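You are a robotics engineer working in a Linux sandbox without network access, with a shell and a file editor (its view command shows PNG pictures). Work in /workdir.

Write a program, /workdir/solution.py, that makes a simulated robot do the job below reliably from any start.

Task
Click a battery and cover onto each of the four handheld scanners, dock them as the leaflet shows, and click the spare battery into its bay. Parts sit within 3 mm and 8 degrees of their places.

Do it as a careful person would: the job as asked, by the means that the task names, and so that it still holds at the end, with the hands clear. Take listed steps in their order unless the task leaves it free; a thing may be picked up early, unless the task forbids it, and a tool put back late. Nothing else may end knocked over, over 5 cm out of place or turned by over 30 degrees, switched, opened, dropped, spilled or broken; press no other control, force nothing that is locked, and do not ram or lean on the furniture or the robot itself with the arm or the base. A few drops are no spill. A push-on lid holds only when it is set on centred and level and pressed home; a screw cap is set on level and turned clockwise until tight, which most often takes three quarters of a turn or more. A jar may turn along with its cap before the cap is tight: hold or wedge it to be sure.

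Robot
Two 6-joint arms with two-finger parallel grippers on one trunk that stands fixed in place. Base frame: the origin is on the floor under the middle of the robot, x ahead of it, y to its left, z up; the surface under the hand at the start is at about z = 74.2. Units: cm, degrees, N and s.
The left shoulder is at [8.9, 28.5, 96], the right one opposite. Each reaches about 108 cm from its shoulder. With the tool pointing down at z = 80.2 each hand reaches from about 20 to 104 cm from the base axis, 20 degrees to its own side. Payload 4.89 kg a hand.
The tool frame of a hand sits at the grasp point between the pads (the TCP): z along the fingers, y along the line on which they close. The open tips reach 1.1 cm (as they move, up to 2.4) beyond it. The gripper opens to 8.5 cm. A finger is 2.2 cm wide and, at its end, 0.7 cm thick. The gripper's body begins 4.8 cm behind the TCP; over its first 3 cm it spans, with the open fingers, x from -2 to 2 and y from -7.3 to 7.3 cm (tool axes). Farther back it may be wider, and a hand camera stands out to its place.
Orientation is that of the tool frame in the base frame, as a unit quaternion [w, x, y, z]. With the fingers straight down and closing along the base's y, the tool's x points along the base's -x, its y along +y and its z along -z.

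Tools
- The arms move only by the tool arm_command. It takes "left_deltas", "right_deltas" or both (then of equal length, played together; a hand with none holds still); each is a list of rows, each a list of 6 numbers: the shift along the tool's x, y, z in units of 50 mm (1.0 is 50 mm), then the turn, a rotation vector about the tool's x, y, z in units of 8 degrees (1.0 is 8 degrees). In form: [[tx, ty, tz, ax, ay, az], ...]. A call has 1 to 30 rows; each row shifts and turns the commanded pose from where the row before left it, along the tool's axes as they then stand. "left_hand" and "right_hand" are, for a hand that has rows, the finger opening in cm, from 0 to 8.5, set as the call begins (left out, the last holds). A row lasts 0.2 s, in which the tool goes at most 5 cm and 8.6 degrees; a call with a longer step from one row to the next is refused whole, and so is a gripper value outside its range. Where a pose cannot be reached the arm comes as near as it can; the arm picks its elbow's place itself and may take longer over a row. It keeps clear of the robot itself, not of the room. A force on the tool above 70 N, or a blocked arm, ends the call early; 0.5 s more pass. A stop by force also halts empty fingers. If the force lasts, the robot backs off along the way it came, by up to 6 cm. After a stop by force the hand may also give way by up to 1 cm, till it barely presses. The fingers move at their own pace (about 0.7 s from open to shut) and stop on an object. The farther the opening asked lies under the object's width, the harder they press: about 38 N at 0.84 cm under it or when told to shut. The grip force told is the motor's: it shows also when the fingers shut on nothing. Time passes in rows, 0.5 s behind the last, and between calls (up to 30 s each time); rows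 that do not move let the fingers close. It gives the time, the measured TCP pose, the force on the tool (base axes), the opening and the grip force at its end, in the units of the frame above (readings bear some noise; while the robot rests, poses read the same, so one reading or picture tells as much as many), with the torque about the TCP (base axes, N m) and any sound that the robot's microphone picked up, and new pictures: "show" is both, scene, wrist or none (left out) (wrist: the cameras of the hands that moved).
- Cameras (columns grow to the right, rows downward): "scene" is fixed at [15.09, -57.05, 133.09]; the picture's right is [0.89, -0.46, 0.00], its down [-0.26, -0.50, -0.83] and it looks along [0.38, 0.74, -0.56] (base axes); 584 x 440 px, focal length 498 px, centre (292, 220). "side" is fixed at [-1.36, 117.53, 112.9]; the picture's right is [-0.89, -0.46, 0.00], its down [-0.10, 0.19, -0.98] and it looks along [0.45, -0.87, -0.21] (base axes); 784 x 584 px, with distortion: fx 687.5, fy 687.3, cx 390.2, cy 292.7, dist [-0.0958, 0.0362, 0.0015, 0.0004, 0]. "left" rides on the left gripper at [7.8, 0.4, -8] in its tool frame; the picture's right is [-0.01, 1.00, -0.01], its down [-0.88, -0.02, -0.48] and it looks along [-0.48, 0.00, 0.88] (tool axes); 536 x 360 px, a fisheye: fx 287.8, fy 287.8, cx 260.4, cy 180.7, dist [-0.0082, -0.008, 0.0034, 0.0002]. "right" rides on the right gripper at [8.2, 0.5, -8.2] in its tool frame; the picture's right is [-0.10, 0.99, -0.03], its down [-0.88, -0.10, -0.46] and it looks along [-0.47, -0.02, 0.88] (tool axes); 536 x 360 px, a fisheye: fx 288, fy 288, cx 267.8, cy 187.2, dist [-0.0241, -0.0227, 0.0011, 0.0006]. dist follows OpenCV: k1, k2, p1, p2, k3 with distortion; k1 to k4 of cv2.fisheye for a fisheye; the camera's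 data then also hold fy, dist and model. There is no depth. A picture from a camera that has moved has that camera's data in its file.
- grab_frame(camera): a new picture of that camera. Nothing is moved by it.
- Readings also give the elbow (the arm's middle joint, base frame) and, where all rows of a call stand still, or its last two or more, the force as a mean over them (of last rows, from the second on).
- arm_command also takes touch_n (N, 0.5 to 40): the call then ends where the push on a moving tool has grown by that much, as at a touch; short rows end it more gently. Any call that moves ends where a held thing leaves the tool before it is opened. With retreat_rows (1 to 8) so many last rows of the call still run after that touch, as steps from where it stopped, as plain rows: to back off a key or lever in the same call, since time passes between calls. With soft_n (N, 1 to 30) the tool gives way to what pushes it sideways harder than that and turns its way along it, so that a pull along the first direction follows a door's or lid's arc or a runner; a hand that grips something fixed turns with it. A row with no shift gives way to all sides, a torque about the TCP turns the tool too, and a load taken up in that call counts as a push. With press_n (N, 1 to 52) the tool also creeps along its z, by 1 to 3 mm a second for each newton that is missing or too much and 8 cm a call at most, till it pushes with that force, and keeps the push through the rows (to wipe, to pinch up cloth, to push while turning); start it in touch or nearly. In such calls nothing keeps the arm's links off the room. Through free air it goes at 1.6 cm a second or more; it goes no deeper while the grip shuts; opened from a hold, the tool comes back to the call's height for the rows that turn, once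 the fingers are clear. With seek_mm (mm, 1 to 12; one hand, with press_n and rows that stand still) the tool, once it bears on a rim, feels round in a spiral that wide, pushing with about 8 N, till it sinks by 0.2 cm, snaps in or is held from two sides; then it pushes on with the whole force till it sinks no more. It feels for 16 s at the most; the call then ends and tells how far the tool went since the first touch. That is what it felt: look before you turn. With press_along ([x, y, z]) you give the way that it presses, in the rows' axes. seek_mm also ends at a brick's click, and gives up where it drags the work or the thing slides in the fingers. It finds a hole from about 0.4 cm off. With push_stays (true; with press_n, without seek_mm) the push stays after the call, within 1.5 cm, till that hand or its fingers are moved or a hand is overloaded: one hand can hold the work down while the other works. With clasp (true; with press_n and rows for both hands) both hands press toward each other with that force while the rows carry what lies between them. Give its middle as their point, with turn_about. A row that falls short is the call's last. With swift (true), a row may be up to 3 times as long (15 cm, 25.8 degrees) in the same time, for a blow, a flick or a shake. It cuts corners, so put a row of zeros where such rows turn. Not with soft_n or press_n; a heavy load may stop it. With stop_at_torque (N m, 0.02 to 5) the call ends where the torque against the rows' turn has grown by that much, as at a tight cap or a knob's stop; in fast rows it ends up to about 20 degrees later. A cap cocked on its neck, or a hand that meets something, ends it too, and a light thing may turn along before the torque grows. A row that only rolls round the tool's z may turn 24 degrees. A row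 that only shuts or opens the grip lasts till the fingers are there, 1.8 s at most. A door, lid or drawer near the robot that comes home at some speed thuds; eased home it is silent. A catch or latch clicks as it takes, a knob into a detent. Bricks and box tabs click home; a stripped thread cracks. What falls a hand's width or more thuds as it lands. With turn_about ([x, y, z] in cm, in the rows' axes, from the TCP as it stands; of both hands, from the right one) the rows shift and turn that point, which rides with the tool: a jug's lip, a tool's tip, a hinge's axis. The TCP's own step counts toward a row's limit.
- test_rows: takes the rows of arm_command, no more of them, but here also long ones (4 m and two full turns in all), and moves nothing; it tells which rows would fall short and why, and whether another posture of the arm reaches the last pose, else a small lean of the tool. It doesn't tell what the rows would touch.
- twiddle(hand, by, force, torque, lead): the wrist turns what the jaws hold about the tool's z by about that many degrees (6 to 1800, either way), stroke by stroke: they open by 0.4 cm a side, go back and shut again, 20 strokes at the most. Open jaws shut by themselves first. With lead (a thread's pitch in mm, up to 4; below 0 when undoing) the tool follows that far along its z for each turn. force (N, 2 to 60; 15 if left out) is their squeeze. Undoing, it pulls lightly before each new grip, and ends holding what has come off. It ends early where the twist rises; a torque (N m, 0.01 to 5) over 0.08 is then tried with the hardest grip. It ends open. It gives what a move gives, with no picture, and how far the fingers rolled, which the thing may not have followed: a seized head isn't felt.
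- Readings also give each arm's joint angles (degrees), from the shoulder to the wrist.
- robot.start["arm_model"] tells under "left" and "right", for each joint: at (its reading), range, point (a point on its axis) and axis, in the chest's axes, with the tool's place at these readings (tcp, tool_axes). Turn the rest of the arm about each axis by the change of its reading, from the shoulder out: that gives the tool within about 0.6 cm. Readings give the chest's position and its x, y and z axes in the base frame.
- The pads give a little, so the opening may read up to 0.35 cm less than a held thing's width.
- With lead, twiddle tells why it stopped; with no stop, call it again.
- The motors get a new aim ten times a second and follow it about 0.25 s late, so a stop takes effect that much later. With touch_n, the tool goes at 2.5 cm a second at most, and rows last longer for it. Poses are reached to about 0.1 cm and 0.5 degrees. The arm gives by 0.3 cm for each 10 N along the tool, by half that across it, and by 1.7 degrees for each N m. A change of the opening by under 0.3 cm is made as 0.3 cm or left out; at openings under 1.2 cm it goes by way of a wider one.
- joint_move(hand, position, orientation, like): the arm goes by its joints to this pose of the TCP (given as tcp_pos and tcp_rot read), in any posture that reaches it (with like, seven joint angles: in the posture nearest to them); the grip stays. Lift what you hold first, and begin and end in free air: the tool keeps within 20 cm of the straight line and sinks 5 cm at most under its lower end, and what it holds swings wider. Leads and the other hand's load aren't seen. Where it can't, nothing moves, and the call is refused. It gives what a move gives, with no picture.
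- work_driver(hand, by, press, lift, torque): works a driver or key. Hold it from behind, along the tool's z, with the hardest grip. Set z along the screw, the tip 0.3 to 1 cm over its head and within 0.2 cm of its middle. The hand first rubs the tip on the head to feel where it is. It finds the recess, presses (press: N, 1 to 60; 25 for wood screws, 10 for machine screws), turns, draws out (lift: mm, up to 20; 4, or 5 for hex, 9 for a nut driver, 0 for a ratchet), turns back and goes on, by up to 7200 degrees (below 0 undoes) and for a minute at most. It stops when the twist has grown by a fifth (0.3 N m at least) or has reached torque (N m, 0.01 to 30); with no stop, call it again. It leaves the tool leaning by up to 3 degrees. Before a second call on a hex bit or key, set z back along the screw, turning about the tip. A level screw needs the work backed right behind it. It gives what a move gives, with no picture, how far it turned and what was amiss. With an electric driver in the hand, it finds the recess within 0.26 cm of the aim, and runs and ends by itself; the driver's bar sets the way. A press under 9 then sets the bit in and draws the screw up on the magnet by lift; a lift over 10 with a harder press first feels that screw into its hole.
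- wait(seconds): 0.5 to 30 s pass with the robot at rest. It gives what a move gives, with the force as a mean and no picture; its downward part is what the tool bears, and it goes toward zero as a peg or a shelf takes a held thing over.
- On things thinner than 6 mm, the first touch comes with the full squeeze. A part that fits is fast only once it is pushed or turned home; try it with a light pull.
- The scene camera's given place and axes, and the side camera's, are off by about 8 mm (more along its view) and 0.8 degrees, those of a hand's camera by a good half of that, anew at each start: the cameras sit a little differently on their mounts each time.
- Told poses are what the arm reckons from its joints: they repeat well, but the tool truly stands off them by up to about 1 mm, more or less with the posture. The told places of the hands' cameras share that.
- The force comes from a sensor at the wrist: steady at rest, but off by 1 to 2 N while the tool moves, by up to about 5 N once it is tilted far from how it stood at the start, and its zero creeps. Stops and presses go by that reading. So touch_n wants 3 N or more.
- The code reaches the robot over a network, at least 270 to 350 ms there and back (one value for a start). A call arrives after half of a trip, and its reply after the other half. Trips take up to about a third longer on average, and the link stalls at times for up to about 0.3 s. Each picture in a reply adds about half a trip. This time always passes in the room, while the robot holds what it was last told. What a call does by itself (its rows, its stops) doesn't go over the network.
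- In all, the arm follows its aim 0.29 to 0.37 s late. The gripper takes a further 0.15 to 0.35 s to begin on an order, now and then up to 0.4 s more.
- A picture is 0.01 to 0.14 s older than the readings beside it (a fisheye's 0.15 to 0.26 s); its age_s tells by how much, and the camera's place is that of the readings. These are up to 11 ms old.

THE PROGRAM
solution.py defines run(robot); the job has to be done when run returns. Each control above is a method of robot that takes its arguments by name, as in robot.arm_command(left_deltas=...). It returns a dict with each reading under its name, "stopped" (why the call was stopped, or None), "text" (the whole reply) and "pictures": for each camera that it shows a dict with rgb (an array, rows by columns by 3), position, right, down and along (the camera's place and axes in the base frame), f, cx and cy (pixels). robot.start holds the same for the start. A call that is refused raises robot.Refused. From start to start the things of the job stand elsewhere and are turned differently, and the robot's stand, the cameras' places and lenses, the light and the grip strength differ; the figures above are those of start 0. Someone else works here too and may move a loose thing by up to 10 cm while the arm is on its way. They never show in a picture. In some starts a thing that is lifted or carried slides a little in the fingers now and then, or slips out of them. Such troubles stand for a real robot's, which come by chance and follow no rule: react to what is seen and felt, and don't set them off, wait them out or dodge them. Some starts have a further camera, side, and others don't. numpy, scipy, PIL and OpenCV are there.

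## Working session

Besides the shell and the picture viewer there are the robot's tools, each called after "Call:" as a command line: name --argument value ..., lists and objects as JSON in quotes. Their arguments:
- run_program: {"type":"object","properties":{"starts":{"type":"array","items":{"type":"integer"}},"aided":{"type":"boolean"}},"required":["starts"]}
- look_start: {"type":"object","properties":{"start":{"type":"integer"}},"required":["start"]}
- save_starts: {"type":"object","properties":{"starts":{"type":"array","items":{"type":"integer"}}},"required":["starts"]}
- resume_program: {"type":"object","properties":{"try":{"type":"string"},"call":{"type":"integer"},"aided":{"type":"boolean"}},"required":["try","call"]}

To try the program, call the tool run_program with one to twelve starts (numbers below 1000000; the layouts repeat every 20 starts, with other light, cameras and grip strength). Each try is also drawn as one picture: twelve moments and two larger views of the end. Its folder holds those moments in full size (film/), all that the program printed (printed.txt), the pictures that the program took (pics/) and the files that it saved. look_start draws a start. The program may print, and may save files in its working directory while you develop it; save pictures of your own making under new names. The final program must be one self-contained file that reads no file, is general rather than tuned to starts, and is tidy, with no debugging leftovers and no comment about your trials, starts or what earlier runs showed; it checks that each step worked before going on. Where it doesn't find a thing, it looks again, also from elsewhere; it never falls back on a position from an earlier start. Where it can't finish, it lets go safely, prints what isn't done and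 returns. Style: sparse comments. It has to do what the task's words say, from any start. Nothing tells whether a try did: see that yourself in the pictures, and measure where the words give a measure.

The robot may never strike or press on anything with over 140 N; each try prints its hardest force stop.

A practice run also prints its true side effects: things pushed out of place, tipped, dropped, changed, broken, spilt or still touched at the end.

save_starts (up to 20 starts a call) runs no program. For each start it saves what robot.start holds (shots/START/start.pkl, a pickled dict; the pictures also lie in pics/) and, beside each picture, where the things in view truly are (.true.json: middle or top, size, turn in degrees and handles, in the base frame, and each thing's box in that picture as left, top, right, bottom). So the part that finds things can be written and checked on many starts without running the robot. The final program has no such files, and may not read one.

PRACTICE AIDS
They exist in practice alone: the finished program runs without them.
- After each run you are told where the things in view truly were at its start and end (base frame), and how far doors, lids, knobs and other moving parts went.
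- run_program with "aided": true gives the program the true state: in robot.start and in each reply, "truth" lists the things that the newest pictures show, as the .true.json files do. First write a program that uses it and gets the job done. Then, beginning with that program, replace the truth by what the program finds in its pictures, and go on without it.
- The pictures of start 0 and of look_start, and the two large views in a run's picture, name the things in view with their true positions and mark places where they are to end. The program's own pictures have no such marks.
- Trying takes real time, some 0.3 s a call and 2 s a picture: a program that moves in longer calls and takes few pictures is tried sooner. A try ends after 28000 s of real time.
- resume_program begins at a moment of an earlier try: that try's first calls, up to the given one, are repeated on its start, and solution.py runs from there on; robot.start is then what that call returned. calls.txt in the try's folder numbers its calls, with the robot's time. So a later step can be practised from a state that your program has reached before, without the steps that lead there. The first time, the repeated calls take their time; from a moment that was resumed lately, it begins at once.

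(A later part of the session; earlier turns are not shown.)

Call:
run_program --starts '[1,9,16,5,8,12]' --aided true

```text
start 1: the program ran to its end; ended at 1673 s after 727 calls; force stops 0; side effects: none; picture: runs/014_start1/film.png
truly, at the start (base frame, cm): charging dock middle [77.1, -7.5, 76.2], turned -102.0 degrees; handheld scanner middle [87.7, -12.6, 75.2], turned -20.0 degrees; handheld scanner middle [58.4, -1.1, 75.2], turned -105.0 degrees; handheld scanner middle [57.2, -12.3, 75.2], turned -103.0 degrees; handheld scanner middle [56.9, -21.2, 75.2], turned -105.0 degrees; scanner battery middle [66.9, 10.8, 74.7], turned -164.0 degrees; scanner battery middle [58.3, 8.7, 74.7], turned 119.0 degrees; scanner battery middle [79.2, 16.9, 74.7], turned -60.0 degrees; scanner battery middle [100.8, 19.7, 74.7], turned 129.0 degrees; scanner battery middle [80.3, -34.6, 74.7], turned -109.0 degrees; battery cover middle [48.0, -34.7, 74.9], turned 9.0 degrees; battery cover middle [58.1, -32.1, 74.9], turned -27.0 degrees; battery cover middle [69.7, -34.8, 74.9], turned 118.0 degrees; battery cover middle [61.6, 19.7, 74.9], turned -133.0 degrees; small parcel middle [55.2, -48.2, 78.1], turned -97.0 degrees; small parcel middle [54.4, -56.2, 78.7], turned -96.0 degrees
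truly, at the end (base frame, cm): charging dock middle [77.1, -7.5, 76.2], turned -102.0 degrees; handheld scanner middle [87.6, -11.9, 75.2], turned -16.0 degrees; handheld scanner middle [58.3, -1.0, 75.2], turned -105.0 degrees; handheld scanner middle [57.2, -12.0, 75.2], turned -102.0 degrees; handheld scanner middle [57.0, -21.2, 75.2], turned -105.0 degrees; scanner battery middle [57.8, -12.1, 76.6], turned 78.0 degrees; scanner battery middle [58.9, -1.1, 76.6], turned -105.0 degrees; scanner battery middle [79.2, 16.9, 74.7], turned -60.0 degrees; scanner battery middle [87.7, -11.3, 76.6], turned 163.0 degrees; scanner battery middle [57.6, -21.4, 76.6], turned -104.0 degrees; battery cover middle [57.8, -12.1, 76.7], turned 78.0 degrees; battery cover middle [57.6, -21.4, 76.7], turned 75.0 degrees; battery cover middle [87.9, -11.1, 77.0], turned -17.0 degrees; battery cover middle [58.9, -1.1, 76.7], turned 75.0 degrees; small parcel middle [54.4, -56.2, 78.7], turned -96.0 degrees; small parcel middle [55.2, -48.2, 78.1], turned -97.0 degrees
the cover does not go into its bay
the cover does not go into its bay
the cover does not go into its bay
a scanner is no longer in its place
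a scanner is nowhere to be seen
a scanner is nowhere to be seen
a scanner is nowhere to be seen
a scanner is nowhere to be seen
a scanner is nowhere to be seen
a scanner is nowhere to be seen
a scanner is nowhere to be seen
a scanner is nowhere to be seen
a scanner is nowhere to be seen
not done
tilts [([87.6, -11.9, 75.2], 0), ([58.3, -1.0, 75.2], 0), ([57.2, -12.0, 75.2], 0), ([57.0, -21.2, 75.2], 0)]
cpu 39 calls 727 pics 148 clock 1673.1

start 9: the program ran to its end; ended at 809 s after 329 calls; force stops 0; side effects: none; picture: runs/014_start9/film.png
truly, at the start (base frame, cm): charging dock middle [70.7, 11.3, 75.4], turned 86.0 degrees; handheld scanner middle [68.4, 35.1, 74.4], turned -83.0 degrees; handheld scanner middle [51.9, 13.6, 74.4], turned -88.0 degrees; handheld scanner middle [51.8, 2.7, 74.4], turned 102.0 degrees; handheld scanner middle [53.6, -8.8, 74.4], turned -97.0 degrees; scanner battery middle [42.6, 36.8, 74.0], turned -5.0 degrees; scanner battery middle [52.7, 36.9, 74.0], turned 32.0 degrees; scanner battery middle [83.6, 2.1, 74.0], turned 170.0 degrees; scanner battery middle [88.8, 43.4, 74.0], turned -18.0 degrees; scanner battery middle [65.6, 43.9, 74.0], turned -107.0 degrees; battery cover middle [51.1, -21.6, 74.2], turned 38.0 degrees; battery cover middle [60.2, -20.3, 74.2], turned -33.0 degrees; battery cover middle [70.3, -17.7, 74.2], turned 107.0 degrees; battery cover middle [81.6, -15.1, 74.2], turned 101.0 degrees; orange plug middle [44.8, 42.1, 73.9], turned -95.0 degrees; orange lead middle [58.0, 46.7, 73.7]
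truly, at the end (base frame, cm): charging dock middle [70.7, 11.3, 75.4], turned 86.0 degrees; handheld scanner middle [66.0, -1.6, 82.1], turned -94.0 degrees; handheld scanner middle [66.6, 7.2, 82.1], turned -94.0 degrees; handheld scanner middle [67.5, 16.0, 82.1], turned -94.0 degrees; handheld scanner middle [68.1, 24.8, 82.1], turned -94.0 degrees; scanner battery middle [73.6, 11.1, 75.4], turned 86.0 degrees; scanner battery middle [65.2, 7.3, 82.7], turned -94.0 degrees; scanner battery middle [66.7, 24.9, 82.7], turned -94.0 degrees; scanner battery middle [66.2, 16.1, 82.7], turned 86.0 degrees; scanner battery middle [64.6, -1.5, 82.7], turned 86.0 degrees; battery cover middle [66.0, 16.1, 82.7], turned -94.0 degrees; battery cover middle [66.5, 24.9, 82.7], turned 86.0 degrees; battery cover middle [64.5, -1.5, 82.7], turned -94.0 degrees; battery cover middle [65.0, 7.3, 82.7], turned -94.0 degrees; orange plug middle [44.5, 53.2, 73.9], turned -56.0 degrees; orange plug middle [40.9, 61.7, 73.9], turned 9.0 degrees
the right hand missed the cover
a cover is no longer in its place
cannot make out how the cover sits in the right hand
cannot make out how the cover sits in the right hand
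cannot make out how the cover sits in the right hand
the cover does not go into its bay
the cover does not go into its bay
the cover does not go into its bay
done
tilts [([66.0, -1.6, 82.1], 93), ([66.6, 7.2, 82.1], 93), ([67.5, 16.0, 82.1], 90), ([68.1, 24.8, 82.1], 90)]
cpu 34 calls 329 pics 66 clock 809.1

start 16: the program ran to its end; ended at 715 s after 286 calls; force stops 0; side effects: none; picture: runs/014_start16/film.png
truly, at the start (base frame, cm): charging dock middle [67.4, 15.6, 75.8], turned -81.0 degrees; handheld scanner middle [46.3, 29.6, 74.8], turned -101.0 degrees; handheld scanner middle [44.6, 15.4, 74.8], turned -82.0 degrees; handheld scanner middle [50.7, 7.3, 74.8], turned -86.0 degrees; handheld scanner middle [49.9, -5.1, 74.8], turned -83.0 degrees; scanner battery middle [37.6, 37.8, 74.4], turned 93.0 degrees; scanner battery middle [38.5, 44.7, 74.4], turned 79.0 degrees; scanner battery middle [93.4, -0.8, 74.4], turned -108.0 degrees; scanner battery middle [65.9, 38.6, 74.4], turned 116.0 degrees; scanner battery middle [50.5, -18.8, 74.4], turned 68.0 degrees; battery cover middle [61.4, 51.0, 74.6], turned -95.0 degrees; battery cover middle [57.6, -13.6, 74.6], turned 10.0 degrees; battery cover middle [66.5, -11.8, 74.6], turned 46.0 degrees; battery cover middle [48.1, 40.7, 74.6], turned 10.0 degrees; small parcel middle [57.4, -28.9, 77.7], turned -79.0 degrees; small parcel middle [59.0, -36.8, 78.3], turned -78.0 degrees
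truly, at the end (base frame, cm): charging dock middle [67.4, 15.6, 75.8], turned -81.0 degrees; handheld scanner middle [72.1, 11.9, 82.5], turned 99.0 degrees; handheld scanner middle [70.7, 20.7, 82.5], turned 99.0 degrees; handheld scanner middle [73.5, 3.2, 82.5], turned 99.0 degrees; handheld scanner middle [69.2, 29.3, 82.5], turned 99.0 degrees; scanner battery middle [72.1, 20.9, 83.0], turned 99.0 degrees; scanner battery middle [73.5, 12.2, 83.0], turned -81.0 degrees; scanner battery middle [74.9, 3.4, 83.0], turned -81.0 degrees; scanner battery middle [64.5, 15.1, 75.8], turned 99.0 degrees; scanner battery middle [70.6, 29.5, 83.0], turned 99.0 degrees; battery cover middle [72.2, 20.9, 83.0], turned -81.0 degrees; battery cover middle [70.8, 29.6, 83.0], turned -81.0 degrees; battery cover middle [75.1, 3.5, 83.0], turned 99.0 degrees; battery cover middle [73.7, 12.2, 83.0], turned 99.0 degrees; orange plug middle [37.5, 48.9, 74.3], turned -62.0 degrees; orange plug middle [36.3, 60.6, 74.3], turned -101.0 degrees
the scanner slipped out of the left hand
done
tilts [([72.1, 11.9, 82.5], 95), ([70.7, 20.7, 82.5], 95), ([73.5, 3.2, 82.5], 95), ([69.2, 29.3, 82.5], 95)]
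cpu 32 calls 286 pics 53 clock 715.1

start 5: the program ran to its end; ended at 449 s after 211 calls; force stops 0; side effects: none; picture: runs/014_start5/film.png
truly, at the start (base frame, cm): charging dock middle [73.7, -24.8, 75.7], turned -102.0 degrees; handheld scanner middle [60.0, -7.9, 74.7], turned 64.0 degrees; handheld scanner middle [56.9, -17.2, 74.7], turned -108.0 degrees; handheld scanner middle [55.5, -25.8, 74.7], turned -113.0 degrees; handheld scanner middle [53.2, -36.0, 74.7], turned -94.0 degrees; scanner battery middle [85.4, -28.0, 74.2], turned -30.0 degrees; scanner battery middle [58.6, 2.3, 74.2], turned -113.0 degrees; scanner battery middle [69.9, 9.3, 74.2], turned 40.0 degrees; scanner battery middle [65.9, -51.3, 74.2], turned -164.0 degrees; scanner battery middle [91.9, -6.6, 74.2], turned 163.0 degrees; battery cover middle [74.5, -0.8, 74.4], turned 4.0 degrees; battery cover middle [57.8, -47.5, 74.4], turned 17.0 degrees; battery cover middle [81.6, -44.8, 74.4], turned -179.0 degrees; battery cover middle [45.8, -51.4, 74.4], turned -128.0 degrees; orange plug middle [63.7, 16.6, 74.2], turned -97.0 degrees; orange plug middle [65.7, 23.3, 74.2], turned -122.0 degrees
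truly, at the end (base frame, cm): 
the cover slipped out of the right hand
a cover is no longer in its place
a cover is no longer in its place
a cover is no longer in its place
a cover is no longer in its place
a cover is no longer in its place
a cover is no longer in its place
a cover is no longer in its place
a cover is no longer in its place
a cover is no longer in its place
a cover is no longer in its place
a cover is no longer in its place
a cover is no longer in its place
not done
tilts [([59.8, -7.8, 74.7], 0), ([56.9, -17.3, 74.7], 0), ([55.9, -25.7, 74.7], 0), ([53.4, -36.0, 74.7], 0)]
cpu 28 calls 211 pics 59 clock 449.3

start 8: the program ran to its end; ended at 689 s after 274 calls; force stops 0; side effects: none; picture: runs/014_start8/film.png
truly, at the start (base frame, cm): charging dock middle [72.7, 16.1, 76.9], turned -89.0 degrees; handheld scanner middle [51.8, 30.6, 75.9], turned -67.0 degrees; handheld scanner middle [56.8, 16.5, 75.9], turned -156.0 degrees; handheld scanner middle [86.9, 9.6, 75.9], turned 180.0 degrees; handheld scanner middle [56.5, -1.3, 75.9], turned -90.0 degrees; scanner battery middle [76.1, -10.7, 75.4], turned -57.0 degrees; scanner battery middle [74.0, 43.1, 75.4], turned -57.0 degrees; scanner battery middle [65.3, 43.8, 75.4], turned -144.0 degrees; scanner battery middle [44.8, 48.8, 75.4], turned 102.0 degrees; scanner battery middle [66.6, 54.3, 75.4], turned 124.0 degrees; battery cover middle [53.9, -14.4, 75.6], turned 9.0 degrees; battery cover middle [62.0, -12.5, 75.6], turned -161.0 degrees; battery cover middle [50.0, 39.1, 75.6], turned 78.0 degrees; battery cover middle [92.7, -5.9, 75.6], turned -48.0 degrees; orange plug middle [46.0, 54.7, 75.4], turned -80.0 degrees; orange plug middle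 [45.9, 59.0, 75.4], turned -86.0 degrees
truly, at the end (base frame, cm): charging dock middle [72.7, 16.1, 76.9], turned -89.0 degrees; handheld scanner middle [76.9, 3.0, 83.6], turned 91.0 degrees; handheld scanner middle [76.7, 20.6, 83.6], turned 91.0 degrees; handheld scanner middle [76.8, 11.8, 83.6], turned 91.0 degrees; handheld scanner middle [76.2, 29.3, 83.6], turned 91.0 degrees; scanner battery middle [77.6, 29.3, 84.1], turned -89.0 degrees; scanner battery middle [78.2, 11.8, 84.1], turned -89.0 degrees; scanner battery middle [78.1, 20.6, 84.1], turned -89.0 degrees; scanner battery middle [78.4, 3.0, 84.1], turned -89.0 degrees; scanner battery middle [69.8, 16.0, 76.8], turned 91.0 degrees; battery cover middle [77.8, 29.3, 84.1], turned 91.0 degrees; battery cover middle [78.4, 11.8, 84.0], turned -89.0 degrees; battery cover middle [78.6, 3.0, 84.0], turned 91.0 degrees; battery cover middle [78.3, 20.6, 84.0], turned -89.0 degrees; orange plug middle [46.0, 54.7, 75.4], turned -80.0 degrees; orange plug middle [45.9, 59.0, 75.4], turned -86.0 degrees
done
tilts [([76.9, 3.0, 83.6], 95), ([76.7, 20.6, 83.6], 95), ([76.8, 11.8, 83.6], 95), ([76.2, 29.3, 83.6], 92)]
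cpu 29 calls 274 pics 53 clock 689.0

start 12: the program ran to its end; ended at 708 s after 288 calls; force stops 0; side effects: none; picture: runs/014_start12/film.png
truly, at the start (base frame, cm): charging dock middle [76.1, 9.2, 75.9], turned -67.0 degrees; handheld scanner middle [55.2, 36.1, 74.9], turned -62.0 degrees; handheld scanner middle [59.5, 8.3, 74.9], turned -59.0 degrees; handheld scanner middle [61.2, -2.8, 74.9], turned -67.0 degrees; handheld scanner middle [62.6, -14.3, 74.9], turned 111.0 degrees; scanner battery middle [51.1, 14.5, 74.5], turned -114.0 degrees; scanner battery middle [86.7, 19.1, 74.5], turned 135.0 degrees; scanner battery middle [64.3, 30.4, 74.5], turned 28.0 degrees; scanner battery middle [58.4, 17.8, 74.5], turned -130.0 degrees; scanner battery middle [80.5, -20.1, 74.5], turned 70.0 degrees; battery cover middle [61.2, -26.7, 74.7], turned 153.0 degrees; battery cover middle [71.9, -24.0, 74.7], turned 59.0 degrees; battery cover middle [75.8, 34.8, 74.7], turned 58.0 degrees; battery cover middle [88.9, -17.2, 74.7], turned -73.0 degrees; orange plug middle [48.5, 42.4, 74.4], turned -77.0 degrees; orange plug middle [47.4, 44.1, 74.4], turned -83.0 degrees
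truly, at the end (base frame, cm): charging dock middle [76.1, 9.2, 75.9], turned -67.0 degrees; handheld scanner middle [84.9, -1.4, 82.7], turned 113.0 degrees; handheld scanner middle [78.2, 14.9, 82.7], turned 113.0 degrees; handheld scanner middle [81.6, 6.6, 82.7], turned 113.0 degrees; handheld scanner middle [74.8, 22.9, 82.7], turned 113.0 degrees; scanner battery middle [82.9, 7.2, 83.1], turned -67.0 degrees; scanner battery middle [73.4, 8.1, 75.9], turned -68.0 degrees; scanner battery middle [86.2, -0.9, 83.1], turned 113.0 degrees; scanner battery middle [79.5, 15.4, 83.1], turned -67.0 degrees; scanner battery middle [76.1, 23.4, 83.1], turned -67.0 degrees; battery cover middle [76.3, 23.5, 83.1], turned -67.0 degrees; battery cover middle [83.1, 7.2, 83.1], turned -67.0 degrees; battery cover middle [86.4, -0.8, 83.1], turned 113.0 degrees; battery cover middle [79.6, 15.5, 83.1], turned 113.0 degrees; orange plug middle [41.3, 55.2, 74.4], turned 13.0 degrees; orange plug middle [44.8, 56.0, 74.4], turned 13.0 degrees
done
tilts [([84.9, -1.4, 82.7], 95), ([78.2, 14.9, 82.7], 95), ([81.6, 6.6, 82.7], 95), ([74.8, 22.9, 82.7], 95)]
cpu 29 calls 288 pics 53 clock 707.8
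```

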